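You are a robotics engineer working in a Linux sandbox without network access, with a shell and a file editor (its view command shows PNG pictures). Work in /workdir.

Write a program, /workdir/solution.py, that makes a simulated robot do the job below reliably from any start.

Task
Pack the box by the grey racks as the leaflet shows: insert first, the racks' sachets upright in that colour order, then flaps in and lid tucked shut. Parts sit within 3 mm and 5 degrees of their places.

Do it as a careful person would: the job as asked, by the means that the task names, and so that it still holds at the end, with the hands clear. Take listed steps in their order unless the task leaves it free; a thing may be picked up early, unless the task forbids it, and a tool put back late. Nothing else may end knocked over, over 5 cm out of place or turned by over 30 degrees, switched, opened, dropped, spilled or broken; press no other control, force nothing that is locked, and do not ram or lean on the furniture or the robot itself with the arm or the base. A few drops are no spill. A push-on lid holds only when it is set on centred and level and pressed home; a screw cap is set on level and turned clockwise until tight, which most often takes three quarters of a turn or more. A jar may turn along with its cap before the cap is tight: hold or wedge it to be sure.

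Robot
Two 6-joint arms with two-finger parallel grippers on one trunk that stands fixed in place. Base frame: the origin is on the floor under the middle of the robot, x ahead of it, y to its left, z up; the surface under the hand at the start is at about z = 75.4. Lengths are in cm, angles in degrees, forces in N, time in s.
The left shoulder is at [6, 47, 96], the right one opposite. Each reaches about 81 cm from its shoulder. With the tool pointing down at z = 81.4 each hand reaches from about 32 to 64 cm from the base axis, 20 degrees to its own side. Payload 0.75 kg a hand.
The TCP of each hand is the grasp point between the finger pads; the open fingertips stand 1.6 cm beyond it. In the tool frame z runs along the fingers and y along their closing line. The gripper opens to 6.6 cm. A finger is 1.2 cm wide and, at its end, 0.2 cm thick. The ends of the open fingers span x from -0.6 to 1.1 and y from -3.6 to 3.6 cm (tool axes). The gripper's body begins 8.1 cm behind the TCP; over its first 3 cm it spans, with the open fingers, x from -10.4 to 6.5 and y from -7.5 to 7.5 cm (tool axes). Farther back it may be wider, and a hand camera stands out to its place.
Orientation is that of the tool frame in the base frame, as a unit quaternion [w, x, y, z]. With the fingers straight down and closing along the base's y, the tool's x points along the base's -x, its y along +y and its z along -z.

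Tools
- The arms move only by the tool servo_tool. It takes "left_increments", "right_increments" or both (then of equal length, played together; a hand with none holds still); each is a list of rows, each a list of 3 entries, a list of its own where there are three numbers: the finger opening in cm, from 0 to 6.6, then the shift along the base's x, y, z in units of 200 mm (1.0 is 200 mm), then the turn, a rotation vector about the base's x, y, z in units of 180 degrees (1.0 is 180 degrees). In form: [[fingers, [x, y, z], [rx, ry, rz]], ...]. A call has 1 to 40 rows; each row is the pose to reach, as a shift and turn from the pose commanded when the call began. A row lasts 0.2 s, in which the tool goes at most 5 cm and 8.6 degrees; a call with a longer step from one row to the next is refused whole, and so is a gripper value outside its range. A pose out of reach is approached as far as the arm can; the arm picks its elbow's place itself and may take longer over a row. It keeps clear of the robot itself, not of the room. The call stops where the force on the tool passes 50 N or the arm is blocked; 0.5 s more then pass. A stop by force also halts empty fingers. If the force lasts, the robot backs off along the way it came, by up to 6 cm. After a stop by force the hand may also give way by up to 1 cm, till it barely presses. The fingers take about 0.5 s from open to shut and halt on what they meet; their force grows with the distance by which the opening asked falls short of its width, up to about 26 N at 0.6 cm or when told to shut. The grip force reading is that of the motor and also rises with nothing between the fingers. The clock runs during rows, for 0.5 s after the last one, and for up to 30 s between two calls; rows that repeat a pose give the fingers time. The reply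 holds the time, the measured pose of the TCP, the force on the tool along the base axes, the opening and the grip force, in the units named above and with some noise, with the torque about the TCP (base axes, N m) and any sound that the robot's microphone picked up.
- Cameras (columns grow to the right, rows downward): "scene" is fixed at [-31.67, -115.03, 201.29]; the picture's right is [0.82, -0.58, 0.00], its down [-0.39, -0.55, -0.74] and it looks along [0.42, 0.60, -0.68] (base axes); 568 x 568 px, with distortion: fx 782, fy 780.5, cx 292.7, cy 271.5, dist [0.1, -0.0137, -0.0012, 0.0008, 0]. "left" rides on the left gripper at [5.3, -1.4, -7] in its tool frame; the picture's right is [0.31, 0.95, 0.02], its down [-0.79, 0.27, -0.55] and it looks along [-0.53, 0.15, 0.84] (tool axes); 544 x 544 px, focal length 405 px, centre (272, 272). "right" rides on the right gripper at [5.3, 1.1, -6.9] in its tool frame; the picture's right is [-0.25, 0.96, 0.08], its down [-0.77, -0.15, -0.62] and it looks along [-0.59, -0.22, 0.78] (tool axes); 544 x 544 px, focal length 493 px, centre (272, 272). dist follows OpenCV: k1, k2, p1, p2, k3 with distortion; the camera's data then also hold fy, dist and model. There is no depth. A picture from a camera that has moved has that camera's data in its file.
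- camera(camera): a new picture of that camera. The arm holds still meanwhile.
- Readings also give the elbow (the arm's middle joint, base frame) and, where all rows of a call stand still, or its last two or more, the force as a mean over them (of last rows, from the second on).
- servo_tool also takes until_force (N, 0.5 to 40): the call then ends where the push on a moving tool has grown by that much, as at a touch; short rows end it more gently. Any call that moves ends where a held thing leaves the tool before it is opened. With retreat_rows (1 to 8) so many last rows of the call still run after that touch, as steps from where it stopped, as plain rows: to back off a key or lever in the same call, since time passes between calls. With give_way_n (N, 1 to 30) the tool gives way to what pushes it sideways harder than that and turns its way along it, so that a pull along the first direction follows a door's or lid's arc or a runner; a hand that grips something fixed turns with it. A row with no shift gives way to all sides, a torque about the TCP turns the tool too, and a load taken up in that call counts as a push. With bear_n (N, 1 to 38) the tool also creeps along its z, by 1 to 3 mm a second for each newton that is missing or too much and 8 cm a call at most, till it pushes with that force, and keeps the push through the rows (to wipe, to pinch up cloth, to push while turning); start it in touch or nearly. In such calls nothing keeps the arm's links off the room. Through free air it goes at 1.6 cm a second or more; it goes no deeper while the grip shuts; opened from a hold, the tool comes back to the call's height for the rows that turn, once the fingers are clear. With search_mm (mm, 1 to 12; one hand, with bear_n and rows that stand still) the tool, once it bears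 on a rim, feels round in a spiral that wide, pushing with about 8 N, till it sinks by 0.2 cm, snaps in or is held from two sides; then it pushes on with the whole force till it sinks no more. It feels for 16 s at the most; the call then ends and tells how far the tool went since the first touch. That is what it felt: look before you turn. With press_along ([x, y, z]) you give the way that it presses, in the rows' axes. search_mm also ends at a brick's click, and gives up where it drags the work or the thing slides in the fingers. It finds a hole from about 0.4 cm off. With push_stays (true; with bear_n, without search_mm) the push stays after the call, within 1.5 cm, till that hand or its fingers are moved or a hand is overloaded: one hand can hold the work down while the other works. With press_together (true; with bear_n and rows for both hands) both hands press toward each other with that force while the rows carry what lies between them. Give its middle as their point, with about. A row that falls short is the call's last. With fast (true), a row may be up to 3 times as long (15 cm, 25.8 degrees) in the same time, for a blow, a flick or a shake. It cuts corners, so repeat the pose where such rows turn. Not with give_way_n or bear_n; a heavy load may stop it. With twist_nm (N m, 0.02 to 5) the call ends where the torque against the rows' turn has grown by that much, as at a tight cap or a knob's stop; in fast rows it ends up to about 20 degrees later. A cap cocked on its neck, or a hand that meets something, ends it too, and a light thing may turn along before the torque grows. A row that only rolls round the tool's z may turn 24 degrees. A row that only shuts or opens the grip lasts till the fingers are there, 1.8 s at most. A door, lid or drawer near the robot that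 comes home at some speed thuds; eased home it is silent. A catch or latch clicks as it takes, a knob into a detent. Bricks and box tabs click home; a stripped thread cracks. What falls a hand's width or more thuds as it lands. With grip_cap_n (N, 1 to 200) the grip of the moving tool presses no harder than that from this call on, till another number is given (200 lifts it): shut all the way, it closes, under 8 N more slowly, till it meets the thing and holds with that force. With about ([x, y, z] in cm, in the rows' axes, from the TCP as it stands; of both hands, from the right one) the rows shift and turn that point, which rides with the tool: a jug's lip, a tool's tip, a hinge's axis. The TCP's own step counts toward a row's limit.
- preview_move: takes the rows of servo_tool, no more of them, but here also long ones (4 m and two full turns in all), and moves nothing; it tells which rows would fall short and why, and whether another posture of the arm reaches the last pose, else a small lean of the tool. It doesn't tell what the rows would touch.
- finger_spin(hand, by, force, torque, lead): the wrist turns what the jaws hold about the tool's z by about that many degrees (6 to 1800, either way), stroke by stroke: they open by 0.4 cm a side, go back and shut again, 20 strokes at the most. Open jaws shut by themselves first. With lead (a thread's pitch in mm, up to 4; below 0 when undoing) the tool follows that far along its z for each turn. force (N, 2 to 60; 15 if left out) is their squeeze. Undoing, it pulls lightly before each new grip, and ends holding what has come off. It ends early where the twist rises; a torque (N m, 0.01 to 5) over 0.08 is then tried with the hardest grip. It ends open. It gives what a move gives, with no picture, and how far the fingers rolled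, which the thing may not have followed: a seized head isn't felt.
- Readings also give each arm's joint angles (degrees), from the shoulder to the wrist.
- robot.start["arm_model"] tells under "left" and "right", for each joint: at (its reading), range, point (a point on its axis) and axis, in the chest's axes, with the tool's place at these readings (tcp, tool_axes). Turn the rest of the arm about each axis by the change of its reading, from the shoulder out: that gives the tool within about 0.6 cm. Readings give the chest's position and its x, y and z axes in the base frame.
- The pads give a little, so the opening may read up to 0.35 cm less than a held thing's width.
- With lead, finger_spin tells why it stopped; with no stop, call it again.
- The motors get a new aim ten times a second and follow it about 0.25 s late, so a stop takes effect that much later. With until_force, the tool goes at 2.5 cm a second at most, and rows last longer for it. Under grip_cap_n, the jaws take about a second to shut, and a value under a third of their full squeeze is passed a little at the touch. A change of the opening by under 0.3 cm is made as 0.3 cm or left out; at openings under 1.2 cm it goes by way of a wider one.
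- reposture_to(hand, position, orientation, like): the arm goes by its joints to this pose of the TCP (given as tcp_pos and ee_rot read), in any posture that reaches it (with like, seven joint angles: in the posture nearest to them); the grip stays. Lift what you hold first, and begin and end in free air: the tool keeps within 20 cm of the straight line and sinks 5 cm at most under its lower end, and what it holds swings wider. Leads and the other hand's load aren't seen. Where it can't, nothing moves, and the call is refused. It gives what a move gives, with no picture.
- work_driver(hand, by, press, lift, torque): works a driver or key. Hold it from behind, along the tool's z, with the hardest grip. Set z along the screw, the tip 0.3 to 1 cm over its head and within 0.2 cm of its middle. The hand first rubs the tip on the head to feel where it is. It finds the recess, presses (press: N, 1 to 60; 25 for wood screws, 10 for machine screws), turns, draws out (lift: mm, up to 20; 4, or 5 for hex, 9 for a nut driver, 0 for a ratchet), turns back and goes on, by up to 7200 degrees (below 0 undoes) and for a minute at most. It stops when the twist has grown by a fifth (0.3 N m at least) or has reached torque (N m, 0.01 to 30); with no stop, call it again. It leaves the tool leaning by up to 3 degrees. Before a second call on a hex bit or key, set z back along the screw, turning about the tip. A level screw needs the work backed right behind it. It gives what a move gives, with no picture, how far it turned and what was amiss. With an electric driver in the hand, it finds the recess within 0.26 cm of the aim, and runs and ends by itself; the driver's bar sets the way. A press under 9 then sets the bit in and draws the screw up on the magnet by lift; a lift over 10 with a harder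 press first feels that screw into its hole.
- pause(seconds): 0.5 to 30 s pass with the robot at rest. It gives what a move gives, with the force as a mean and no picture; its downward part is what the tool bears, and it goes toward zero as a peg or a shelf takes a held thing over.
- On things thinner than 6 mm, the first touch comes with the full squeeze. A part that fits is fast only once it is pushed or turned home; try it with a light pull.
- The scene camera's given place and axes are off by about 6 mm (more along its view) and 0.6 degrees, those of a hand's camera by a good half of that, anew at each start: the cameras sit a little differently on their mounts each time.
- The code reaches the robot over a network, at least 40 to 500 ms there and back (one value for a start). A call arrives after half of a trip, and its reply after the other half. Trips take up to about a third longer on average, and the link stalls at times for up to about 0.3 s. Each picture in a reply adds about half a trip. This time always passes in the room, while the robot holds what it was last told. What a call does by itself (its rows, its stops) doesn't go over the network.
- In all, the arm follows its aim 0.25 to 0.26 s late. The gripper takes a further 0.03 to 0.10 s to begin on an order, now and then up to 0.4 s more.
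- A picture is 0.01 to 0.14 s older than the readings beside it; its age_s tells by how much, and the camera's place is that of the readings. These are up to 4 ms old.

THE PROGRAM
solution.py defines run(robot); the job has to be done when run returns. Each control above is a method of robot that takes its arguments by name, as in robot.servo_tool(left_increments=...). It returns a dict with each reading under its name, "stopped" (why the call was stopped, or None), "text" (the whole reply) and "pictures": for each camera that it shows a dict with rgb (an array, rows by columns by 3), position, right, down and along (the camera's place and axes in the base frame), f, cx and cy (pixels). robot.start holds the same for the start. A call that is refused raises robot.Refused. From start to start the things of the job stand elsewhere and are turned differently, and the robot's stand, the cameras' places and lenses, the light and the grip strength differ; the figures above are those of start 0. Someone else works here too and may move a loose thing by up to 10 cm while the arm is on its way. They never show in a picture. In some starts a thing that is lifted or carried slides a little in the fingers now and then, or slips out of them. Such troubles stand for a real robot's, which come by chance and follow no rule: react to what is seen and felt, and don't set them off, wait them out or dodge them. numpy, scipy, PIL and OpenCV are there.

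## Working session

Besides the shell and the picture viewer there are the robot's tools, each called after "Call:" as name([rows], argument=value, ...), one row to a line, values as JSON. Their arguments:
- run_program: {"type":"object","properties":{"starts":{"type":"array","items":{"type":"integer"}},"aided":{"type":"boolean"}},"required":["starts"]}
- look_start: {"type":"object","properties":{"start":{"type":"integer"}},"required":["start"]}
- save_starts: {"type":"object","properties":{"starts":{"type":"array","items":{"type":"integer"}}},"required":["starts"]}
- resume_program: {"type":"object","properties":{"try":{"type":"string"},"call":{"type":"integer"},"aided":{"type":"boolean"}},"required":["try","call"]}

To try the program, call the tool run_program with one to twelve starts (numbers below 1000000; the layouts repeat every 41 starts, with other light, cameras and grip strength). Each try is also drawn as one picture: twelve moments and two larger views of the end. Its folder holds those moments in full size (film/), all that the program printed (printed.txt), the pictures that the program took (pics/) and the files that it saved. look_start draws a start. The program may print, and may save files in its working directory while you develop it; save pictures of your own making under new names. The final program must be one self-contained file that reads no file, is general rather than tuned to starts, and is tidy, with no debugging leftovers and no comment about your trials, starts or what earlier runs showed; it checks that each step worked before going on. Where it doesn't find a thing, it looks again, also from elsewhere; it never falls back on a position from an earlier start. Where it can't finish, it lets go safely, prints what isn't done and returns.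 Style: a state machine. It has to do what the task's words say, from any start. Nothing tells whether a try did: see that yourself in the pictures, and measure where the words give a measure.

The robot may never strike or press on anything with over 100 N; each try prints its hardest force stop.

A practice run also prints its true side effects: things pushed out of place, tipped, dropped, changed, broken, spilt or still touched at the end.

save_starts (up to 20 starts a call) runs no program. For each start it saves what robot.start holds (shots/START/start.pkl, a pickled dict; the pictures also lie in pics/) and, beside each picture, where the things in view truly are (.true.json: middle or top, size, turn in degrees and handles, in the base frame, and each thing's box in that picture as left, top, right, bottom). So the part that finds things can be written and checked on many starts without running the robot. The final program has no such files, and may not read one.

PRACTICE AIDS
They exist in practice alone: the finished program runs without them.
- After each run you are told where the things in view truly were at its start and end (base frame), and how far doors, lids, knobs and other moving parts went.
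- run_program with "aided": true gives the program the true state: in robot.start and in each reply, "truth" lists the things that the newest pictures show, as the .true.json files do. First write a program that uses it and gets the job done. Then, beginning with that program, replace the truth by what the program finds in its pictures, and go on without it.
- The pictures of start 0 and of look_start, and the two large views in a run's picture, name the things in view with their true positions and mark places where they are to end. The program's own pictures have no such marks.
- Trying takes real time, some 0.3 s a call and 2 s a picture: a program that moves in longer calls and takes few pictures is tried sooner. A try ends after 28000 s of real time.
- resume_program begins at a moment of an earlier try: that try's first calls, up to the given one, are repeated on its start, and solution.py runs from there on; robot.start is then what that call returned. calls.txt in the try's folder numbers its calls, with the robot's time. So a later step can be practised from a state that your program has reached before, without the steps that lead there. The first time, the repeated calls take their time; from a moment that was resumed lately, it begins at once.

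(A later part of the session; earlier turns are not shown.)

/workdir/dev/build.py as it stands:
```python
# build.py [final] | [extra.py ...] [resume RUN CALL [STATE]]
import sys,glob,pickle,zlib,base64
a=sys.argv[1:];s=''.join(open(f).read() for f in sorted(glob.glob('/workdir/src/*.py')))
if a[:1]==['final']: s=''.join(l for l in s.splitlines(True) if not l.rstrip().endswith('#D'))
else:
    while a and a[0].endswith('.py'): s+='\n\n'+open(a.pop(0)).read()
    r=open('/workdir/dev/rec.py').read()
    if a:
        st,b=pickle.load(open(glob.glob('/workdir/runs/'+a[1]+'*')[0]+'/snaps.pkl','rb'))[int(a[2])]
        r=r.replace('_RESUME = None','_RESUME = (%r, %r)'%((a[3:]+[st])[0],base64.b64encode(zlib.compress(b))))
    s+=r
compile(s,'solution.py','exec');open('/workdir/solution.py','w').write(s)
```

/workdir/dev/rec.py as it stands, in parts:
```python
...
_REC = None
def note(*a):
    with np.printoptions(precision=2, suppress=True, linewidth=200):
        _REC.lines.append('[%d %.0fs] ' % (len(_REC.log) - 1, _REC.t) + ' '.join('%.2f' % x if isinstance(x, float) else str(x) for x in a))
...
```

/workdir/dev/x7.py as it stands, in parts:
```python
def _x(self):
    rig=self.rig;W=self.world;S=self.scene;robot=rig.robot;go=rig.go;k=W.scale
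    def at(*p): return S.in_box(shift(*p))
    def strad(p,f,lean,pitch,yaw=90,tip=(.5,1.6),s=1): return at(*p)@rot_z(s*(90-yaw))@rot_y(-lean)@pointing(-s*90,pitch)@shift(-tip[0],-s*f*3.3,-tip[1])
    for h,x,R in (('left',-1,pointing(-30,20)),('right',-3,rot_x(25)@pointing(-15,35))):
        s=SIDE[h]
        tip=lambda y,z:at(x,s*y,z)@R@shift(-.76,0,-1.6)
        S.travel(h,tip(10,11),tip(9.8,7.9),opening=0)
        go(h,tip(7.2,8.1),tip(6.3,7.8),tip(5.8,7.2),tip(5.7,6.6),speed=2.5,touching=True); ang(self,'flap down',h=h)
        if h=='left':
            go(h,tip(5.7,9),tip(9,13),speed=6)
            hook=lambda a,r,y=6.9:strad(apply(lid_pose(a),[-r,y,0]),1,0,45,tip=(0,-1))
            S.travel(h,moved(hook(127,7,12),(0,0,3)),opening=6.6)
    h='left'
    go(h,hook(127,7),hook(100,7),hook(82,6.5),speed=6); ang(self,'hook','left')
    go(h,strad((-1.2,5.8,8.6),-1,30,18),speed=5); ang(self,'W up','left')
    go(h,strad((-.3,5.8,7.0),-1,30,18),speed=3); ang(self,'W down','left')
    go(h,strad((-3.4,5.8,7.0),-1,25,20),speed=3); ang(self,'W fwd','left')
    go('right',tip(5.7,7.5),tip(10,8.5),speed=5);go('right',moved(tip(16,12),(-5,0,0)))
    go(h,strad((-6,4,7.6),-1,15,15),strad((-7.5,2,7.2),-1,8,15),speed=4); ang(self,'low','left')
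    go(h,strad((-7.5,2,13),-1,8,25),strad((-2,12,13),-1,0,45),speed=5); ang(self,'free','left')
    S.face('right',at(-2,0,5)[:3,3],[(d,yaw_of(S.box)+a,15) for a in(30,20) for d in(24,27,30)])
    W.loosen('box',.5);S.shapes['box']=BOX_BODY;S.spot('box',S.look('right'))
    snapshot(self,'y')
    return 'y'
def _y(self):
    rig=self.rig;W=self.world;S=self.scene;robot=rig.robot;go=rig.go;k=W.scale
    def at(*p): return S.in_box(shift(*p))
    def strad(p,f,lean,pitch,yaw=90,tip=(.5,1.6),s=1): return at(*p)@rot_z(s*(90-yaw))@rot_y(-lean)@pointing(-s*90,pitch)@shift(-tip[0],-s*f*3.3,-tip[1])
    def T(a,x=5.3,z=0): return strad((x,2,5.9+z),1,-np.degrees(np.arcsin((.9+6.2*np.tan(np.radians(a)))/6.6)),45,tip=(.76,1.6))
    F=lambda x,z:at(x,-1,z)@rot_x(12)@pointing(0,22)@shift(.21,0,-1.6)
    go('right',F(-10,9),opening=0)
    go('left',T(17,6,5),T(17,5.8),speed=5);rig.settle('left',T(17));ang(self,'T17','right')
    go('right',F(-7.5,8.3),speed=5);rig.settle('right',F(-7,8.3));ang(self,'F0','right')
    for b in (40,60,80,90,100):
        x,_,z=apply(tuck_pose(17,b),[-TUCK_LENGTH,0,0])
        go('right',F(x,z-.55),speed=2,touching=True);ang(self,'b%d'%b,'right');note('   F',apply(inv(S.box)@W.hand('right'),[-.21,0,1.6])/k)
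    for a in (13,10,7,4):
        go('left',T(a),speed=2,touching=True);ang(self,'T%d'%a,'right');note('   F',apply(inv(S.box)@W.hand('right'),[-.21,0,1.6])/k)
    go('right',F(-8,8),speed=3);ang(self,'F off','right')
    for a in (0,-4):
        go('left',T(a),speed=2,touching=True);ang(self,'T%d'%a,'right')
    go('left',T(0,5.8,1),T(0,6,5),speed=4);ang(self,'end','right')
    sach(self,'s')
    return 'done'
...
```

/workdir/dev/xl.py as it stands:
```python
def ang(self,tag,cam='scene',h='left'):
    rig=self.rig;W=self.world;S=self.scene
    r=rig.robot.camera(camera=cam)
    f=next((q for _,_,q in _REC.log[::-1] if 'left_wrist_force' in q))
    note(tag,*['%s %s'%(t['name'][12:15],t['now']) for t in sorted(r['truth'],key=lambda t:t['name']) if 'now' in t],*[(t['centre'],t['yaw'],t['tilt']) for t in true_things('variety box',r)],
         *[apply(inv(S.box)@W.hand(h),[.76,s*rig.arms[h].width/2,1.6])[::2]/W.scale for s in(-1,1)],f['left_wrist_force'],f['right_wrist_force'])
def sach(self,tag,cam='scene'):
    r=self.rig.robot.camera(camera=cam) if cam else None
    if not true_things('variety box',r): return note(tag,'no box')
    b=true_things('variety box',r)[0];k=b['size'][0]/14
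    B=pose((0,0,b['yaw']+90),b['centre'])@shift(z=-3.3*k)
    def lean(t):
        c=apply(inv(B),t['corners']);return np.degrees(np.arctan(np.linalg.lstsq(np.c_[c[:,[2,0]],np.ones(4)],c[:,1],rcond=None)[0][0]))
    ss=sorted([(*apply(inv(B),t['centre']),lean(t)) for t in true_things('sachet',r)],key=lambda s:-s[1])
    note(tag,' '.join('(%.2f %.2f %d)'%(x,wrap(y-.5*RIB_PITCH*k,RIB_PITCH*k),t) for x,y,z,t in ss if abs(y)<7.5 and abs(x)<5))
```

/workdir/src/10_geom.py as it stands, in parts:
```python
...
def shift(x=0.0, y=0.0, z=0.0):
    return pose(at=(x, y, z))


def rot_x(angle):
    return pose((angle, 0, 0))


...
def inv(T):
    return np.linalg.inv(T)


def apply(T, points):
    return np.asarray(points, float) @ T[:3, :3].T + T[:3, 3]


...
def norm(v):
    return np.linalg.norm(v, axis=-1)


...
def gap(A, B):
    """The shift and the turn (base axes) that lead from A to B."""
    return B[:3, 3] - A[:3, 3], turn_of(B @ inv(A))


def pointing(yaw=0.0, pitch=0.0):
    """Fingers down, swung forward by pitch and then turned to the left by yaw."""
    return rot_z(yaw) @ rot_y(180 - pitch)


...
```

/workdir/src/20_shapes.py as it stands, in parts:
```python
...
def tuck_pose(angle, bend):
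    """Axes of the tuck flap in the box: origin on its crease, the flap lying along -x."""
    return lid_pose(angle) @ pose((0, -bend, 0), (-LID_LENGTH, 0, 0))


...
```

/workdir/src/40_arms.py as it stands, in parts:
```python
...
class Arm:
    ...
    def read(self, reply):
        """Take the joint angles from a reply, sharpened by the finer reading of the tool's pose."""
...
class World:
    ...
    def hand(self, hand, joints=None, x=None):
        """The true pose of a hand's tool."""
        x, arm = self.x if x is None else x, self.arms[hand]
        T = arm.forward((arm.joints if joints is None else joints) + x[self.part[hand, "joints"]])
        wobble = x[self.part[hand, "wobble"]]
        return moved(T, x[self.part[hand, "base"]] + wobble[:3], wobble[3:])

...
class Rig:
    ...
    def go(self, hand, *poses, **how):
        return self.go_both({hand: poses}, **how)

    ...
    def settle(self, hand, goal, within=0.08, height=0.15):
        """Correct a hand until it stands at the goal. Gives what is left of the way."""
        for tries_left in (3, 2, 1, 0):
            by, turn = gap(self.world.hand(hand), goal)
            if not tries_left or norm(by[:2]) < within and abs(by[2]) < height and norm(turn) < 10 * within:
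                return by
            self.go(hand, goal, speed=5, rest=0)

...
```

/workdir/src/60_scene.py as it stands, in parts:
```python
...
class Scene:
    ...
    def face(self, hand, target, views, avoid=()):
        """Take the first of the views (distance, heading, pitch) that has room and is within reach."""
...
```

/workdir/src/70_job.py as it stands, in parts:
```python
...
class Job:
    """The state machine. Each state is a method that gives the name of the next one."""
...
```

```bash
cd /workdir && cat runs/017*/notes.txt | cut -c1-170
```

```text
[0 0s] == x
[2 561s] TEXT ['heard: thud']
[3 561s] flap down lef -0.0 lid 115.3 rig 118.0 tuc 62.0 ([37.5, -0.5, 79.0], -89.0, 0) [-0.83  6.57] [-0.83  6.57] [-6.4, 10.3, 4.3] [7.1, 7.7, 2.8]
[7 574s] TEXT ['heard: thud']
[8 574s] flap down lef 42.2 lid 115.3 rig -0.0 tuc 62.0 ([37.6, -0.3, 79.0], -89.0, 0) [-2.98  6.78] [-2.97  6.8 ] [-13.0, 6.0, 1.0] [-6.3, -12.6, 6.4]
[10 577s] hook lef 42.2 lid 74.1 rig -0.0 tuc 62.0 ([37.6, -0.3, 79.0], -89.0, 0) [-2.39 10.41] [ 4.33 10.4 ] [12.4, -9.9, -4.7] [-6.3, -12.0, 5.3]
[12 581s] W up lef 42.2 lid 74.5 rig -0.0 tuc 62.0 ([37.6, -0.3, 79.0], -89.0, 0) [-1.02  8.83] [ 4.77 12.25] [-4.1, 9.0, 2.8] [-5.7, -11.0, 5.3]
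[14 582s] W down lef 21.1 lid 75.3 rig -0.0 tuc 62.0 ([37.6, -0.3, 79.0], -89.0, 0) [-0.18  7.21] [ 5.62 10.61] [-2.3, 2.4, 4.9] [-4.8, -11.7, 5.7]
[15 585s] TEXT ['heard: thud']
[16 585s] W fwd lef -0.0 lid 59.3 rig -0.0 tuc 62.0 ([37.2, 0.0, 79.0], -86.0, 0) [-3.18  6.66] [2.93 9.49] [9.2, -12.3, -6.0] [-4.9, -11.2, 5.2]
[20 592s] low lef 27.7 lid 56.6 rig 27.8 tuc 62.0 ([33.4, -3.3, 79.0], -79.0, 0) [-7.62  7.3 ] [-0.92  8.26] [-6.4, 12.6, 4.6] [5.6, 10.5, -3.8]
[22 596s] free lef 35.7 lid 70.8 rig 34.9 tuc 62.0 ([33.2, -3.4, 79.0], -79.0, 0) [-2.2  12.81] [ 4.53 12.73] [0.0, -1.7, 5.2] [5.4, 10.2, -4.2]
[24 600s]   measure box right FAIL -> [37.92 -0.07  0.81] z 75.75 k 0.977
[24 600s] == y
[24 600s] == y
[30 609s] T17 lef 35.9 lid 66.9 rig 35.1 tuc 62.0 ([33.2, -3.4, 79.0], -79.0, 0) [-0.71  8.79] [5.38 5.94] [-3.4, 2.0, -7.8] [1.1, 3.5, 4.5]
[33 612s] F0 lef 35.9 lid 66.9 rig 35.1 tuc 62.0 ([33.2, -3.4, 79.0], -79.0, 0) [-0.71  8.79] [5.38 5.94] [-2.4, 3.3, -6.3] [-5.9, -14.1, 1.5]
[35 614s] b40 lef 35.9 lid 66.9 rig 35.1 tuc 62.0 ([33.2, -3.4, 79.0], -79.0, 0) [-0.71  8.79] [5.38 5.94] [-3.0, 2.4, -6.4] [-6.7, -13.8, 0.0]
[35 614s]    F [-6.39 -1.04  8.24]
[37 615s] b60 lef 35.9 lid 67.0 rig 35.1 tuc 62.0 ([33.2, -3.4, 79.0], -79.0, 0) [-0.71  8.79] [5.38 5.94] [-3.0, 2.1, -6.3] [-6.0, -8.6, 2.7]
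[37 615s]    F [-5.83 -1.    7.9 ]
[39 617s] b80 lef 35.9 lid 67.0 rig 35.1 tuc 62.0 ([33.2, -3.4, 79.0], -79.0, 0) [-0.71  8.79] [5.38 5.94] [-3.2, 2.1, -7.1] [-6.7, -13.3, 2.7]
[39 617s]    F [-5.37 -0.99  7.4 ]
[41 618s] b90 lef 35.9 lid 67.0 rig 35.1 tuc 62.0 ([33.2, -3.4, 79.0], -79.0, 0) [-0.71  8.8 ] [5.38 5.94] [-2.7, 2.8, -6.8] [-6.8, -11.8, 3.4]
[41 618s]    F [-5.13 -1.12  7.24]
[43 620s] b100 lef 35.9 lid 67.1 rig 35.1 tuc 62.0 ([33.2, -3.4, 79.0], -79.0, 0) [-0.71  8.8 ] [5.38 5.94] [-2.1, 3.3, -6.2] [-7.5, -13.9, 2.2]
[43 620s]    F [-4.81 -1.2   7.03]
[45 621s] T13 lef 35.7 lid 62.9 rig 35.1 tuc 62.0 ([33.1, -3.4, 79.0], -78.0, 0) [-0.78  8.37] [5.5  5.93] [16.9, -11.7, -6.9] [-8.2, -13.2, 2.6]
[45 621s]    F [-4.81 -1.18  7.04]
[47 623s] T10 lef 35.6 lid 62.8 rig 35.1 tuc 62.0 ([32.8, -3.5, 79.0], -77.0, 0) [-0.95  7.91] [5.44 5.81] [15.4, -10.7, -6.2] [-6.8, -13.0, 2.7]
[47 623s]    F [-4.81 -1.18  7.04]
[49 625s] T7 lef 35.7 lid 62.9 rig 35.1 tuc 61.4 ([32.8, -3.5, 79.0], -77.0, 0) [-0.88  7.68] [5.62 5.96] [15.5, -10.2, -4.1] [-7.1, -12.7, 3.0]
[49 625s]    F [-4.81 -1.18  7.05]
[51 626s] T4 lef 35.9 lid 63.6 rig 35.1 tuc 58.3 ([32.8, -3.5, 79.0], -77.0, 0) [-0.87  7.51] [5.69 6.17] [16.1, -10.1, -3.9] [-7.0, -13.1, 2.3]
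[51 626s]    F [-4.81 -1.18  7.05]
[53 628s] F off lef 35.6 lid 62.7 rig 35.1 tuc 60.9 ([32.7, -3.5, 79.0], -76.0, 0) [-1.03  7.49] [5.56 6.14] [13.8, -9.0, -4.9] [6.9, 14.7, -5.1]
[55 630s] T0 lef 35.3 lid 62.6 rig 35.1 tuc 60.9 ([32.6, -3.6, 79.0], -76.0, 0) [-0.97  7.26] [5.69 6.32] [15.3, -9.6, -3.5] [6.3, 14.9, -5.1]
[57 632s] T-4 lef 35.4 lid 62.7 rig 35.1 tuc 60.9 ([32.6, -3.6, 79.0], -76.0, 0) [-0.78  6.97] [5.9  6.49] [14.2, -8.9, -3.5] [7.1, 14.8, -5.6]
[59 635s] end lef 35.7 lid 70.8 rig 35.1 tuc 60.9 ([32.5, -3.6, 79.0], -76.0, 0) [-0.54 11.64] [ 6.13 10.72] [-2.0, 0.6, -7.9] [6.9, 15.7, -4.6]
[60 635s] s (-0.20 -0.18 -6) (-0.03 -0.32 -11) (0.12 -0.14 -4) (-0.12 -0.28 -8) (-0.19 -0.16 1) (0.32 -0.18 -6) (0.34 -0.08 3) (0.15 -0.03 2) (0.25 -0.05 6) (-0.14 0.05 6
[60 635s] == done
[60 635s] real 211.10 cpu 0.83
```

```bash
cd /workdir && python3 - <<'EOF'
s=open('dev/x7.py').read()
i=s.index("    go(h,strad((-1.2,5.8,8.6)");j=s.index("    S.face('right'")
s=s[:i]+'''    def Wp(x,z,w,lean,y=5.8): return strad((x,y,z),-w/6.6,lean,20,tip=(.76,1.6))
    go(h,Wp(-1.3,8.6,6.6,27),speed=5); ang(self,'W up','left')
    go(h,Wp(-1.1,6.6,6.6,27),speed=3,touching=True); ang(self,'W down','left')
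    for w,l in ((5.7,33),(4.8,38),(3.9,38)):
        go(h,Wp(-1.1,6.6,w,l),speed=2.5,opening=w,touching=True); ang(self,'W %.1f'%w,'left')
    top=lambda y,z:at(-1.5,-y,z)@R@shift(-.27,0,-1.6)
    go('right',tip(5.7,7.5),tip(10,8.5),top(10,14.5),top(5,14.5),top(5,12.6),speed=6); ang(self,'over','left')
    go(h,Wp(-1.1,7.3,w,l),Wp(-1.1,8,w,l,10),speed=4);go(h,strad((-2,14,13),-1,0,45)); ang(self,'out','right')
    go('right',top(5,7.5),speed=4); ang(self,'low','right')
    go('right',top(5,14),speed=6); ang(self,'free','right')
'''+s[j:]
s=s.replace("go('left',T(17,6,5),T(17,5.8),speed=5)","go('left',T(17,6,5),T(17,5.8),speed=5,opening=6.6)").replace("    return 'y'\n","    return 'y' if 'FAIL' not in ''.join(_REC.lines) else 'done'\n")
open('dev/x7.py','w').write(s)
EOF
python3 dev/build.py dev/xl.py dev/x7.py resume 012 364 x
```

```text
(no output)
```

Call:
resume_program(try="012_start25", call=364, aided=true)

```text
start 25: the program ran to its end; ended at 640 s after 69 calls; force stops 0; side effects: vb box tuck is still touched; picture: runs/018_start25/film.png
truly, at the start (base frame, cm): variety box middle [40.2, 0.7, 79.0], turned -93.0 degrees; slotted insert middle [50.6, 18.2, 77.1], turned -110.0 degrees; orange sachet middle [37.3, -18.9, 79.5]; orange sachet middle [33.7, 15.9, 79.5]; lemon sachet middle [38.1, -24.9, 79.5]; lemon sachet middle [33.1, 18.9, 79.5]; apple sachet middle [34.4, 13.0, 79.5]; apple sachet middle [31.7, 24.8, 79.5]; berry sachet middle [37.2, -15.8, 79.5]; berry sachet middle [37.2, -12.8, 79.5]; grape sachet middle [37.3, -21.9, 79.5]; grape sachet middle [32.4, 21.9, 79.5]; variety box left dust flap middle [40.9, 8.1, 83.3], turned to 118.0 degrees (shut 0.0, open 150.0); variety box right dust flap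 middle [40.0, -6.6, 83.3], turned to 118.0 degrees (shut 0.0, open 150.0); variety box tuck flap middle [49.3, 0.2, 92.3], turned to 62.0 degrees (shut 10.0, open 80.0); variety box lid middle [47.4, 0.3, 87.0], turned to 115.0 degrees (shut 0.0, open 115.0)
truly, at the end (base frame, cm): variety box middle [37.9, -3.0, 79.0], turned -85.0 degrees; orange sachet middle [37.4, 1.0, 79.0]; orange sachet middle [37.1, 2.4, 79.0]; lemon sachet middle [37.6, -1.5, 79.0]; lemon sachet middle [37.6, -0.1, 79.0]; apple sachet middle [38.1, -3.8, 79.0]; apple sachet middle [37.6, -2.6, 79.0]; berry sachet middle [38.2, -6.1, 79.0]; berry sachet middle [38.3, -4.9, 79.0]; grape sachet middle [38.1, -8.6, 79.0]; grape sachet middle [38.4, -7.4, 79.0]; variety box lid middle [40.6, -2.8, 86.8], turned to 62.3 degrees (shut 0.0, open 115.0); variety box left dust flap middle [37.6, 2.8, 82.9], turned to 34.8 degrees (shut 0.0, open 150.0); variety box tuck flap middle [37.5, -3.1, 91.6], turned to 60.8 degrees (shut 10.0, open 80.0); variety box right dust flap middle [38.7, -8.8, 82.9], turned to 34.7 degrees (shut 0.0, open 150.0); sachet rack middle [33.1, 18.9, 77.2], turned -77.0 degrees
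truly, parts that move: variety box left dust flap turns from 0 (shut) to 150 (open) degrees: 118 at the start, -0 to 118 on the way, 34.8 at the end; variety box right dust flap turns from 0 (shut) to 150 (open) degrees: 118 at the start, -0 to 118 on the way, 34.7 at the end; variety box tuck flap turns from 10 (shut) to 80 (open) degrees: 62 at the start, 60.8 to 75.8 on the way, 60.8 at the end; variety box lid turns from 0 (shut) to 115 (open) degrees: 115 at the start, 37.2 to 115.3 on the way, 62.3 at the end
```

```bash
cd /workdir && cat runs/018*/notes.txt | cut -c1-170
```

```text
[0 0s] == x
[2 561s] TEXT ['heard: thud']
[3 561s] flap down lef -0.0 lid 115.3 rig 118.0 tuc 62.0 ([37.5, -0.5, 79.0], -89.0, 0) [-0.83  6.57] [-0.83  6.57] [-6.4, 10.3, 4.3] [7.1, 7.7, 2.8]
[7 573s] TEXT ['heard: thud']
[8 573s] flap down lef 42.2 lid 115.3 rig -0.0 tuc 62.0 ([37.6, -0.3, 79.0], -89.0, 0) [-2.93  6.78] [-2.92  6.8 ] [-13.1, 6.0, 1.0] [-5.8, -11.6, 7.6]
[10 577s] hook lef 42.2 lid 73.4 rig -0.0 tuc 62.0 ([37.6, -0.1, 79.0], -90.0, 0) [-2.44 10.44] [ 4.29 10.46] [12.4, -10.0, -4.7] [-5.6, -12.7, 5.0]
[12 580s] W up lef 42.2 lid 75.1 rig -0.0 tuc 62.0 ([37.6, -0.1, 79.0], -90.0, 0) [-1.21  8.72] [ 4.78 11.77] [-7.4, 13.6, 1.1] [-5.5, -11.7, 5.5]
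[14 582s] W down lef 3.2 lid 71.6 rig -0.0 tuc 62.0 ([37.6, -0.1, 79.0], -90.0, 0) [-1.11  6.75] [4.87 9.84] [2.5, -2.6, 6.0] [-5.5, -11.6, 5.9]
[15 584s] TEXT ['heard: thud']
[16 584s] W 5.7 lef -0.0 lid 63.1 rig -0.0 tuc 62.0 ([37.6, -0.1, 79.0], -89.0, 0) [-0.87  6.67] [3.94 9.84] [8.9, -13.6, -4.5] [-4.6, -12.1, 5.1]
[17 586s] TEXT ['heard: thud']
[18 586s] W 4.8 lef 1.7 lid 50.6 rig -0.0 tuc 62.0 ([37.5, 0.0, 79.0], -89.0, 0) [-1.02  6.77] [2.75 9.78] [7.9, -12.3, -5.0] [-4.7, -12.5, 5.0]
[20 588s] W 3.9 lef 6.7 lid 43.2 rig -0.0 tuc 75.8 ([37.5, 0.0, 79.0], -89.0, 0) [-0.87  6.85] [2.28 9.38] [3.9, -1.3, 4.9] [-4.9, -11.8, 5.2]
[21 590s] STOPPED stopped in row 5 (left hand): the held thing left the tool; the commanded pose is now the measured one
[21 590s] TEXT ['heard: thud', 'stopped in row 5 (left hand): the held thing left the tool; the commanded pose is now the measured one']
[22 590s] over lef -0.0 lid 37.2 rig 14.0 tuc 60.8 ([37.6, 0.0, 79.0], -88.0, 0) [-1.12  6.71] [1.98 9.14] [0.6, 2.1, -0.2] [-2.8, -4.8, -0.4]
[25 595s] out lef 29.0 lid 58.1 rig 29.0 tuc 60.8 ([37.5, 0.0, 79.0], -88.0, 0) [-0.37 13.42] [ 3.56 13.38] [-7.4, 3.0, 2.8] [-1.6, -3.9, -0.1]
[26 598s] TEXT ['heard: thud']
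[27 598s] low lef 29.1 lid 58.2 rig -0.0 tuc 60.8 ([37.8, 0.6, 79.0], -88.0, 0) [-0.37 13.43] [ 3.56 13.39] [-9.1, 3.9, 0.9] [-6.2, -12.9, 3.8]
[29 600s] free lef 29.6 lid 58.6 rig 29.6 tuc 60.8 ([37.8, 0.6, 79.0], -88.0, 0) [-0.37 13.43] [ 3.56 13.39] [-8.8, 3.8, 1.8] [0.8, -1.7, -7.5]
[31 603s]   measure box right 0.77 219 [0.39 1.07 0.17 0.4  0.01 2.09] -> [38.32  0.85  2.94] z 75.75 k 0.977
[31 603s] == y
[31 603s] == y
[37 613s] T17 lef 30.5 lid 59.3 rig 30.5 tuc 60.8 ([38.1, -3.1, 79.0], -86.0, 0) [-0.94  8.8 ] [5.2  5.95] [-9.7, 8.5, 3.9] [0.7, 2.0, 4.6]
[42 618s] F0 lef 30.5 lid 59.3 rig 30.5 tuc 60.8 ([38.0, -3.1, 79.0], -86.0, 0) [-0.95  8.79] [5.19 5.94] [-10.2, 8.1, 3.3] [1.5, 2.4, -5.1]
[44 620s] b40 lef 30.5 lid 59.3 rig 30.5 tuc 60.8 ([38.0, -3.1, 79.0], -86.0, 0) [-0.95  8.79] [5.19 5.94] [-10.1, 8.8, 3.0] [-7.9, -14.7, 0.4]
[44 620s]    F [-6.46 -0.87  8.43]
[46 621s] b60 lef 30.5 lid 59.3 rig 30.5 tuc 60.8 ([38.0, -3.1, 79.0], -86.0, 0) [-0.96  8.78] [5.18 5.94] [-9.8, 8.4, 3.4] [-4.5, -9.0, 3.6]
[46 621s]    F [-5.89 -0.82  8.04]
[48 623s] b80 lef 30.5 lid 59.3 rig 30.5 tuc 60.8 ([38.0, -3.1, 79.0], -86.0, 0) [-0.96  8.78] [5.18 5.94] [-9.3, 8.6, 3.8] [-5.7, -9.4, 2.6]
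[48 623s]    F [-5.37 -0.95  7.45]
[50 624s] b90 lef 30.5 lid 59.3 rig 30.5 tuc 60.8 ([38.0, -3.1, 79.0], -86.0, 0) [-0.96  8.79] [5.18 5.94] [-10.0, 8.1, 2.5] [-7.0, -13.3, 1.5]
[50 624s]    F [-5.33 -0.82  7.38]
[52 626s] b100 lef 30.5 lid 59.3 rig 30.5 tuc 60.8 ([38.0, -3.1, 79.0], -86.0, 0) [-0.96  8.79] [5.18 5.94] [-10.6, 8.3, 3.2] [-6.6, -10.9, 2.4]
[52 626s]    F [-5.07 -0.94  7.38]
[54 627s] T13 lef 30.5 lid 59.3 rig 30.5 tuc 60.8 ([38.0, -3.1, 79.0], -86.0, 0) [-1.16  8.3 ] [5.16 5.89] [14.8, -10.6, -7.0] [-5.8, -11.5, 3.2]
[54 627s]    F [-5.06 -0.94  7.38]
[56 628s] T10 lef 30.5 lid 59.3 rig 30.5 tuc 60.8 ([38.0, -3.1, 79.0], -86.0, 0) [-1.3   7.96] [5.13 5.87] [12.2, -7.9, -5.6] [-5.8, -11.1, 3.0]
[56 628s]    F [-5.06 -0.94  7.38]
[58 630s] T7 lef 30.5 lid 59.3 rig 30.5 tuc 60.8 ([38.0, -3.1, 79.0], -86.0, 0) [-1.4  7.6] [5.15 5.88] [14.4, -10.4, -6.5] [-6.5, -10.2, 3.5]
[58 630s]    F [-5.06 -0.94  7.38]
[60 631s] T4 lef 30.5 lid 59.3 rig 30.5 tuc 60.8 ([38.0, -3.1, 79.0], -86.0, 0) [-1.49  7.2 ] [5.12 5.76] [14.0, -10.3, -6.5] [-5.7, -10.2, 2.0]
[60 631s]    F [-5.06 -0.94  7.38]
[62 634s] F off lef 30.4 lid 59.3 rig 30.5 tuc 60.8 ([38.0, -3.1, 79.0], -86.0, 0) [-1.5  7.2] [5.11 5.76] [14.4, -10.5, -6.8] [6.8, 14.2, -4.7]
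[64 636s] T0 lef 12.1 lid 59.3 rig 30.5 tuc 60.8 ([38.0, -3.1, 79.0], -85.0, 0) [-1.57  6.85] [5.12 5.86] [13.6, -9.8, -6.8] [7.2, 14.9, -5.6]
[65 637s] TEXT ['heard: thud']
[66 637s] T-4 lef -0.0 lid 59.3 rig 30.5 tuc 60.8 ([38.0, -3.1, 79.0], -86.0, 0) [-1.56  6.61] [5.19 6.11] [12.3, -9.0, -6.0] [7.0, 14.8, -4.4]
[68 640s] end lef 34.8 lid 62.3 rig 34.2 tuc 60.8 ([37.9, -3.0, 79.0], -85.0, 0) [-0.89 11.71] [ 5.81 10.76] [-1.9, 0.2, -9.2] [6.8, 13.7, -4.4]
[69 640s] s (-0.33 -0.13 -7) (-0.15 -0.31 -11) (-0.05 -0.19 -4) (-0.17 -0.34 -8) (-0.26 -0.20 -1) (0.13 -0.19 -6) (0.23 -0.07 3) (0.03 -0.01 3) (0.11 -0.08 6) (-0.29 -0.0
[69 640s] == done
[69 640s] real 166.91 cpu 0.93
```

```bash
cd /workdir && python3 - <<'EOF'
s=open('dev/x7.py').read()
i=s.index("    go(h,Wp(-1.3");j=s.index("    S.face('right'")
s=s[:i]+'''    go(h,Wp(-1.4,8.6,6.6,27),speed=5)
    go(h,Wp(-1.4,6.6,6.6,27),speed=3,touching=True); ang(self,'W down','left')
    for w,l in ((5.8,33),(5.0,36)):
        go(h,Wp(-1.4,6.6,w,l),speed=2.5,opening=w,touching=True)
    ang(self,'W %.1f'%w,'left')
    top=lambda y,z:at(-1.5,-y,z)@R@shift(-.27,0,-1.6)
    go('right',tip(5.7,7.5),tip(10,8.5),top(11,14),speed=6)
    w,l=4,35
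    go(h,Wp(-1.4,6.6,w,l),speed=2.5,opening=w,touching=True);ang(self,'W %.1f'%w,'left')
    go('right',top(5,14),top(5,12.3),speed=6); ang(self,'over','left')
    go(h,Wp(-1.4,7.3,w,l),Wp(-1.4,8,w,l,10),speed=4);go(h,strad((-2,14,13),-1,0,45)); ang(self,'out','right')
    go('right',top(5,7.5),speed=4); ang(self,'low','right')
    go('right',top(5,14),speed=6); ang(self,'free','right')
'''+s[j:]
s=s.replace("go=rig.go;","go=_go(rig);")
s='''def _go(rig):
    def go(h,*p,**k):
        while rig.go(h,*p,**k):
            here=rig.world.hand(h);p=p[int(np.argmin([norm(gap(here,q)[0]) for q in p])):]
    return go
'''+s
open('dev/x7.py','w').write(s)
EOF
python3 dev/build.py dev/xl.py dev/x7.py resume 012 364 x
```

```text
(no output)
```

Call:
resume_program(try="012_start25", call=364, aided=true)

```text
start 25: the program ran to its end; ended at 644 s after 66 calls; force stops 0; side effects: none; picture: runs/019_start25/film.png
truly, at the start (base frame, cm): variety box middle [40.2, 0.7, 79.0], turned -93.0 degrees; slotted insert middle [50.6, 18.2, 77.1], turned -110.0 degrees; orange sachet middle [37.3, -18.9, 79.5]; orange sachet middle [33.7, 15.9, 79.5]; lemon sachet middle [38.1, -24.9, 79.5]; lemon sachet middle [33.1, 18.9, 79.5]; apple sachet middle [34.4, 13.0, 79.5]; apple sachet middle [31.7, 24.8, 79.5]; berry sachet middle [37.2, -15.8, 79.5]; berry sachet middle [37.2, -12.8, 79.5]; grape sachet middle [37.3, -21.9, 79.5]; grape sachet middle [32.4, 21.9, 79.5]; variety box left dust flap middle [40.9, 8.1, 83.3], turned to 118.0 degrees (shut 0.0, open 150.0); variety box right dust flap middle [40.0, -6.6, 83.3], turned to 118.0 degrees (shut 0.0, open 150.0); variety box tuck flap middle [49.3, 0.2, 92.3], turned to 62.0 degrees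 (shut 10.0, open 80.0); variety box lid middle [47.4, 0.3, 87.0], turned to 115.0 degrees (shut 0.0, open 115.0)
truly, at the end (base frame, cm): variety box middle [38.5, 0.1, 79.0], turned -82.0 degrees; slotted insert middle [38.4, 0.0, 77.3], turned -82.0 degrees; orange sachet middle [37.8, 4.1, 79.0]; orange sachet middle [37.5, 5.4, 79.0]; lemon sachet middle [38.1, 1.6, 79.0]; lemon sachet middle [38.1, 3.0, 79.0]; apple sachet middle [38.9, -0.7, 79.0]; apple sachet middle [38.2, 0.5, 79.0]; berry sachet middle [39.0, -3.0, 79.0]; berry sachet middle [39.1, -1.7, 79.0]; grape sachet middle [39.1, -5.4, 79.0]; grape sachet middle [39.3, -4.2, 79.0]; variety box tuck flap middle [33.5, -0.6, 85.8], turned to 63.6 degrees (shut 10.0, open 80.0); variety box lid middle [38.9, 0.2, 84.2], turned to 21.7 degrees (shut 0.0, open 115.0); variety box left dust flap middle [37.9, 5.7, 82.4], turned to 7.8 degrees (shut 0.0, open 150.0); variety box right dust flap middle [39.5, -5.4, 82.4], turned to 7.8 degrees (shut 0.0, open 150.0)
truly, parts that move: variety box left dust flap turns from 0 (shut) to 150 (open) degrees: 118 at the start, -0 to 118 on the way, 7.8 at the end; variety box right dust flap turns from 0 (shut) to 150 (open) degrees: 118 at the start, -0 to 118 on the way, 7.8 at the end; variety box tuck flap turns from 10 (shut) to 80 (open) degrees: 62 at the start, 6.1 to 63.6 on the way, 63.6 at the end; variety box lid turns from 0 (shut) to 115 (open) degrees: 115 at the start, 0.9 to 115.3 on the way, 21.7 at the end
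```

```bash
cd /workdir && cat runs/019*/notes.txt | cut -c1-170
```

```text
[0 0s] == x
[2 561s] TEXT ['heard: thud']
[3 561s] flap down lef -0.0 lid 115.3 rig 118.0 tuc 62.0 ([37.5, -0.5, 79.0], -89.0, 0) [-0.83  6.56] [-0.83  6.56] [-7.4, 11.9, 4.2] [7.1, 7.7, 2.8]
[7 574s] TEXT ['heard: thud']
[8 574s] flap down lef 42.2 lid 115.3 rig -0.0 tuc 62.0 ([37.6, -0.4, 79.0], -89.0, 0) [-2.97  6.79] [-2.96  6.8 ] [-12.7, 5.7, 1.1] [-5.8, -11.8, 6.5]
[10 577s] hook lef 42.2 lid 74.5 rig -0.0 tuc 62.0 ([37.6, -0.3, 79.0], -90.0, 0) [-2.39 10.4 ] [ 4.33 10.42] [12.4, -10.0, -4.7] [-6.0, -11.8, 5.4]
[12 582s] TEXT ['heard: thud']
[13 582s] W down lef -0.0 lid 70.7 rig -0.0 tuc 62.0 ([37.6, -0.3, 79.0], -89.0, 0) [-1.35  6.64] [4.64 9.7 ] [2.3, -2.1, 6.2] [-4.8, -10.5, 6.2]
[14 585s] TEXT ['heard: thud']
[15 586s] TEXT ['heard: thud']
[16 586s] W 5.0 lef -0.0 lid 52.5 rig -0.0 tuc 62.0 ([37.5, -0.3, 79.0], -89.0, 0) [-1.34  6.72] [2.86 9.8 ] [8.4, -12.1, -4.8] [-4.8, -11.0, 6.6]
[19 591s] W 4.0 lef 2.4 lid 37.5 rig 14.1 tuc 62.0 ([37.4, -0.2, 79.0], -88.0, 0) [-1.36  6.78] [1.95 9.11] [0.9, -1.5, 4.1] [-1.8, -0.5, -9.1]
[21 594s] over lef 1.9 lid 34.1 rig 12.6 tuc 62.0 ([37.4, -0.2, 79.0], -88.0, 0) [-1.37  6.78] [1.94 9.1 ] [0.6, -1.3, 3.0] [2.0, 3.4, 5.1]
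[24 599s] out lef 12.6 lid 34.1 rig 12.6 tuc 62.0 ([37.4, -0.2, 79.0], -88.0, 0) [-0.84 13.17] [ 3.2  13.13] [-11.1, 5.9, 1.9] [2.3, 3.6, 5.9]
[26 601s] low lef 1.9 lid 3.3 rig 1.9 tuc 62.0 ([37.4, -0.2, 79.0], -88.0, 0) [-0.86 13.18] [ 3.19 13.14] [-11.9, 6.0, 1.4] [0.7, 3.4, 4.9]
[28 604s] free lef 9.9 lid 27.4 rig 9.9 tuc 62.0 ([37.4, -0.2, 79.0], -88.0, 0) [-0.86 13.18] [ 3.19 13.14] [-11.5, 5.5, 2.7] [-1.9, -0.7, -8.0]
[30 607s]   measure box right 0.77 222 [-0.04  0.2   0.18  0.42 -0.06  1.35] -> [37.91  0.02  2.24] z 75.75 k 0.976
[30 607s] == y
[30 607s] == y
[34 615s] T17 lef 6.8 lid 18.7 rig 6.8 tuc 62.0 ([37.4, -0.2, 79.0], -88.0, 0) [-0.78  8.79] [5.3  5.89] [14.7, -11.2, -7.8] [0.0, -6.6, 2.1]
[39 620s] F0 lef 6.8 lid 18.7 rig 6.8 tuc 62.0 ([37.4, -0.2, 79.0], -88.0, 0) [-0.79  8.8 ] [5.28 5.89] [15.0, -10.9, -6.8] [4.8, 14.7, -5.2]
[41 622s] b40 lef 6.9 lid 19.0 rig 6.9 tuc 60.5 ([37.4, -0.2, 79.0], -88.0, 0) [-0.79  8.83] [5.28 5.93] [14.7, -10.4, -6.5] [-6.9, -15.3, 0.8]
[41 622s]    F [-6.2  -0.97  8.25]
[43 623s] b60 lef 7.1 lid 19.5 rig 7.1 tuc 41.0 ([37.4, -0.3, 79.0], -88.0, 0) [-0.8   8.87] [5.27 5.97] [14.5, -10.0, -7.0] [-6.0, -8.3, 2.7]
[43 623s]    F [-5.82 -1.05  7.7 ]
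[45 625s] b80 lef 7.0 lid 19.5 rig 7.0 tuc 25.5 ([37.4, -0.3, 79.0], -88.0, 0) [-0.8   8.87] [5.27 5.98] [15.1, -10.9, -6.6] [-8.5, -13.3, 2.1]
[45 625s]    F [-5.42 -1.1   7.3 ]
[47 626s] b90 lef 7.0 lid 19.4 rig 7.0 tuc 14.2 ([37.5, -0.3, 79.0], -88.0, 0) [-0.8   8.87] [5.27 5.98] [14.3, -10.3, -6.4] [-7.2, -12.7, 3.1]
[47 626s]    F [-5.06 -1.1   7.1 ]
[48 627s] TEXT ['heard: thud']
[49 627s] b100 lef 7.1 lid 19.5 rig 7.1 tuc 6.1 ([37.5, -0.3, 79.0], -88.0, 0) [-0.8   8.87] [5.27 5.98] [15.6, -11.2, -5.6] [-9.7, -12.6, 2.2]
[49 627s]    F [-4.79 -1.13  7.01]
[51 629s] T13 lef 6.7 lid 18.6 rig 6.7 tuc 12.6 ([37.7, -0.2, 79.0], -86.0, 0) [-0.72  8.81] [5.56 6.47] [15.2, -8.7, -4.7] [-8.6, -12.9, 1.1]
[51 629s]    F [-4.76 -1.17  6.9 ]
[53 631s] T10 lef 6.3 lid 17.3 rig 6.3 tuc 18.9 ([37.9, -0.1, 79.0], -85.0, 0) [-0.74  8.71] [5.7  6.73] [15.3, -8.3, -2.9] [-8.1, -12.9, 0.4]
[53 631s]    F [-4.73 -1.22  6.78]
[55 632s] T7 lef 5.1 lid 13.5 rig 5.1 tuc 39.4 ([38.4, 0.0, 79.1], -84.0, 2) [-0.51  8.5 ] [5.98 6.85] [15.9, -7.1, -1.9] [-8.5, -13.6, 0.5]
[55 632s]    F [-4.72 -1.24  6.74]
[57 635s] T4 lef 4.7 lid 12.4 rig 4.7 tuc 52.1 ([38.7, 0.1, 79.1], -83.0, 1) [-0.4  8.3] [6.17 7.01] [13.1, -5.8, -1.1] [-9.1, -13.5, 0.9]
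[57 635s]    F [-4.74 -1.22  6.74]
[59 637s] F off lef 3.9 lid 9.6 rig 3.9 tuc 62.0 ([38.6, 0.1, 79.0], -82.0, 0) [-1.08  8.17] [5.52 6.86] [10.7, -7.5, -2.9] [6.5, 14.3, -4.3]
[61 639s] T0 lef 3.1 lid 7.3 rig 3.1 tuc 62.0 ([38.7, 0.1, 79.0], -82.0, 0) [-0.51  7.64] [6.13 6.77] [12.4, -8.6, -3.0] [6.3, 14.7, -4.9]
[63 641s] T-4 lef 1.2 lid 0.9 rig 1.2 tuc 63.2 ([38.5, 0.1, 79.0], -81.0, 0) [-0.61  6.85] [6.1  6.38] [14.3, -10.2, -6.2] [6.4, 15.4, -4.7]
[65 644s] end lef 7.8 lid 21.7 rig 7.8 tuc 63.6 ([38.5, 0.1, 79.0], -82.0, 0) [-0.12 11.84] [ 6.55 10.95] [-1.8, 0.9, -7.6] [5.9, 15.3, -6.3]
[66 644s] s (-0.25 -0.20 -7) (-0.14 -0.28 -10) (0.01 -0.17 -4) (-0.19 -0.32 -8) (-0.24 -0.18 0) (0.28 -0.23 -6) (0.34 -0.00 3) (0.06 -0.04 3) (0.19 -0.03 6) (-0.17 0.05 6
[66 644s] == done
[66 644s] real 194.18 cpu 0.88
```

```bash
cd /workdir && python3 - <<'EOF'
s=open('dev/x7.py').read()
i=s.index("    def T(a,x=5.3")
s=s[:i]+'''    def T(a,x=5.3,z=0): return strad((x,1.5,5.7+z),1,-np.degrees(np.arcsin((1.0+6.2*np.tan(np.radians(a)))/6.6)),45,tip=(.76,1.6))
    F=lambda x,z:at(x,.5,z)@rot_x(10)@pointing(0,28)@shift(.21,0,-1.6)
    P=lambda a,b,o=0:F(*apply(tuck_pose(a,b),[-.9,0,.05+o])[::2])
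    def log(t): ang(self,t,'right');note('   F',apply(inv(S.box)@W.hand('right'),[-.21,0,1.6])/k)
    go('right',F(-10,12),opening=0)
    go('left',T(18,6,5),T(18,5.8),speed=5,opening=6.6);rig.settle('left',T(18))
    go('right',P(18,38,1.5),speed=5);rig.settle('right',P(18,38,.5));log('F0')
    for a,b in ((17,38),(15,45),(14,60),(14,80),(14,94),(11,96),(9,96),(7,96)):
        go('right',P(a,b),speed=2,touching=True);log('a%d b%d'%(a,b))
    for a in (8,4):
        go('left',T(a),speed=2,touching=True);log('T%d'%a)
    go('right',F(-8,8),speed=3);ang(self,'F off','right')
    for a in (0,-4):
        go('left',T(a),speed=2,touching=True);ang(self,'T%d'%a,'right')
    go('left',T(0,5.8,1),T(0,6,5),speed=4);ang(self,'end','right')
    sach(self,'s')
    return 'done'
Job.x=_x;Job.y=_y
'''
open('dev/x7.py','w').write(s)
EOF
python3 dev/build.py dev/xl.py dev/x7.py resume 019 30 y
```

```text
(no output)
```

Call:
resume_program(try="019_start25", call=394, aided=true)

```text
start 25: the program ran to its end; ended at 646 s after 38 calls; force stops 0; side effects: none; picture: runs/020_start25/film.png
truly, at the start (base frame, cm): variety box middle [40.2, 0.7, 79.0], turned -93.0 degrees; slotted insert middle [50.6, 18.2, 77.1], turned -110.0 degrees; orange sachet middle [37.3, -18.9, 79.5]; orange sachet middle [33.7, 15.9, 79.5]; lemon sachet middle [38.1, -24.9, 79.5]; lemon sachet middle [33.1, 18.9, 79.5]; apple sachet middle [34.4, 13.0, 79.5]; apple sachet middle [31.7, 24.8, 79.5]; berry sachet middle [37.2, -15.8, 79.5]; berry sachet middle [37.2, -12.8, 79.5]; grape sachet middle [37.3, -21.9, 79.5]; grape sachet middle [32.4, 21.9, 79.5]; variety box left dust flap middle [40.9, 8.1, 83.3], turned to 118.0 degrees (shut 0.0, open 150.0);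 variety box right dust flap middle [40.0, -6.6, 83.3], turned to 118.0 degrees (shut 0.0, open 150.0); variety box tuck flap middle [49.3, 0.2, 92.3], turned to 62.0 degrees (shut 10.0, open 80.0); variety box lid middle [47.4, 0.3, 87.0], turned to 115.0 degrees (shut 0.0, open 115.0)
truly, at the end (base frame, cm): variety box middle [37.4, -0.3, 79.0], turned -88.0 degrees; slotted insert middle [37.3, -0.4, 77.3], turned -88.0 degrees; orange sachet middle [37.2, 3.7, 79.0]; orange sachet middle [37.1, 5.2, 79.0]; lemon sachet middle [37.2, 1.3, 79.0]; lemon sachet middle [37.4, 2.7, 79.0]; apple sachet middle [37.7, -1.1, 79.0]; apple sachet middle [37.2, 0.2, 79.0]; berry sachet middle [37.6, -3.4, 79.0]; berry sachet middle [37.8, -2.2, 79.0]; grape sachet middle [37.4, -5.9, 79.0]; grape sachet middle [37.7, -4.6, 79.0]; variety box tuck flap middle [32.2, -0.5, 85.2], turned to 64.7 degrees (shut 10.0, open 80.0); variety box lid middle [37.7, -0.3, 84.0], turned to 18.5 degrees (shut 0.0, open 115.0); variety box left dust flap middle [37.5, 5.4, 82.4], turned to 6.7 degrees (shut 0.0, open 150.0); variety box right dust flap middle [37.9, -5.9, 82.4], turned to 6.7 degrees (shut 0.0, open 150.0)
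truly, parts that move: variety box left dust flap turns from 0 (shut) to 150 (open) degrees: 118 at the start, -0 to 118 on the way, 6.7 at the end; variety box right dust flap turns from 0 (shut) to 150 (open) degrees: 118 at the start, -0 to 118 on the way, 6.7 at the end; variety box tuck flap turns from 10 (shut) to 80 (open) degrees: 62 at the start, 57.7 to 66.3 on the way, 64.7 at the end; variety box lid turns from 0 (shut) to 115 (open) degrees: 115 at the start, 0.8 to 115.3 on the way, 18.5 at the end
```

```bash
cd /workdir && cat runs/020*/notes.txt | cut -c1-170
```

```text
[0 0s] == y
[9 621s] F0 lef 6.9 lid 18.9 rig 6.9 tuc 59.2 ([37.3, -0.2, 79.0], -88.0, 0) [-0.75  8.87] [5.23 5.79] [15.7, -11.2, -6.9] [-5.3, -14.1, 0.9]
[9 621s]    F [-5.25  0.3   9.91]
[11 623s] a17 b38 lef 6.3 lid 17.2 rig 6.3 tuc 59.1 ([37.3, -0.2, 79.0], -88.0, 0) [-0.75  8.87] [5.23 5.79] [15.7, -11.9, -7.2] [-0.5, -3.4, 3.8]
[11 623s]    F [-5.44  0.64  9.49]
[13 624s] a15 b45 lef 5.9 lid 15.9 rig 5.9 tuc 58.8 ([37.3, -0.2, 79.0], -88.0, 0) [-0.75  8.88] [5.23 5.79] [15.1, -11.0, -7.7] [1.2, 4.0, 5.0]
[13 624s]    F [-5.43  0.79  9.27]
[15 626s] a14 b60 lef 5.1 lid 13.4 rig 5.1 tuc 58.5 ([37.3, -0.2, 79.0], -88.0, 0) [-0.75  8.87] [5.23 5.79] [14.6, -11.5, -6.9] [1.3, 3.7, 4.9]
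[15 626s]    F [-5.38  0.67  8.82]
[17 627s] a14 b80 lef 4.7 lid 12.3 rig 4.7 tuc 58.5 ([37.3, -0.2, 79.0], -88.0, 0) [-0.76  8.87] [5.22 5.79] [16.1, -12.2, -7.0] [-5.4, -13.8, 3.0]
[17 627s]    F [-5.43  0.73  8.57]
[19 629s] a14 b94 lef 4.5 lid 11.6 rig 4.5 tuc 57.7 ([37.4, -0.2, 79.0], -88.0, 0) [-0.75  8.88] [5.23 5.8 ] [15.9, -11.8, -6.9] [-6.4, -14.0, 1.3]
[19 629s]    F [-5.09  0.75  8.61]
[21 630s] a11 b96 lef 3.6 lid 8.6 rig 3.6 tuc 57.7 ([37.4, -0.2, 79.0], -88.0, 0) [-0.75  8.88] [5.23 5.8 ] [14.6, -11.5, -6.4] [-7.3, -13.7, 2.5]
[21 630s]    F [-5.01  0.88  8.14]
[23 632s] a9 b96 lef 2.9 lid 6.5 rig 2.9 tuc 57.7 ([37.4, -0.2, 79.0], -88.0, 0) [-0.75  8.88] [5.23 5.8 ] [15.2, -12.3, -7.1] [0.5, 3.7, 4.6]
[23 632s]    F [-5.08  0.75  7.78]
[25 634s] a7 b96 lef 2.3 lid 4.5 rig 2.3 tuc 57.7 ([37.4, -0.2, 79.0], -88.0, 0) [-0.75  8.88] [5.23 5.8 ] [15.3, -12.5, -6.1] [-5.7, -12.2, 2.2]
[25 634s]    F [-5.1   0.67  7.41]
[27 636s] T8 lef 2.1 lid 4.0 rig 2.1 tuc 57.7 ([37.4, -0.2, 79.0], -88.0, 0) [-1.11  7.62] [5.35 5.74] [14.7, -9.8, -7.3] [-6.5, -14.6, 2.1]
[27 636s]    F [-5.09  0.63  7.3 ]
[29 638s] T4 lef 2.1 lid 4.0 rig 2.1 tuc 57.7 ([37.4, -0.2, 79.0], -88.0, 0) [-1.15  7.24] [5.42 5.77] [14.5, -11.3, -6.4] [-5.4, -14.0, 1.9]
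[29 638s]    F [-5.09  0.63  7.3 ]
[31 640s] F off lef 2.3 lid 4.6 rig 2.3 tuc 57.8 ([37.4, -0.2, 79.0], -88.0, 0) [-1.16  7.25] [5.41 5.77] [14.0, -11.7, -6.0] [5.6, 15.0, -5.8]
[33 642s] T0 lef 1.2 lid 1.1 rig 1.2 tuc 59.6 ([37.4, -0.2, 79.0], -88.0, 0) [-1.14  6.88] [5.51 5.84] [14.3, -11.0, -5.8] [6.7, 15.2, -6.0]
[35 643s] T-4 lef 1.1 lid 0.8 rig 1.1 tuc 66.3 ([37.4, -0.3, 79.0], -88.0, 0) [-1.16  6.83] [5.54 6.27] [12.6, -8.6, -4.2] [5.3, 14.2, -5.7]
[37 646s] end lef 6.7 lid 18.5 rig 6.7 tuc 64.7 ([37.4, -0.3, 79.0], -88.0, 0) [-0.69 11.77] [ 5.96 10.76] [-2.0, 0.2, -7.7] [6.2, 14.8, -5.5]
[38 646s] s (-0.11 -0.08 -6) (-0.06 -0.34 -10) (0.10 -0.10 -4) (-0.14 -0.26 -8) (-0.18 -0.11 0) (0.27 -0.19 -6) (0.33 -0.05 3) (0.09 -0.00 2) (0.15 0.04 7) (-0.20 -0.01 6
[38 646s] == done
[38 646s] real 87.78 cpu 0.35
```

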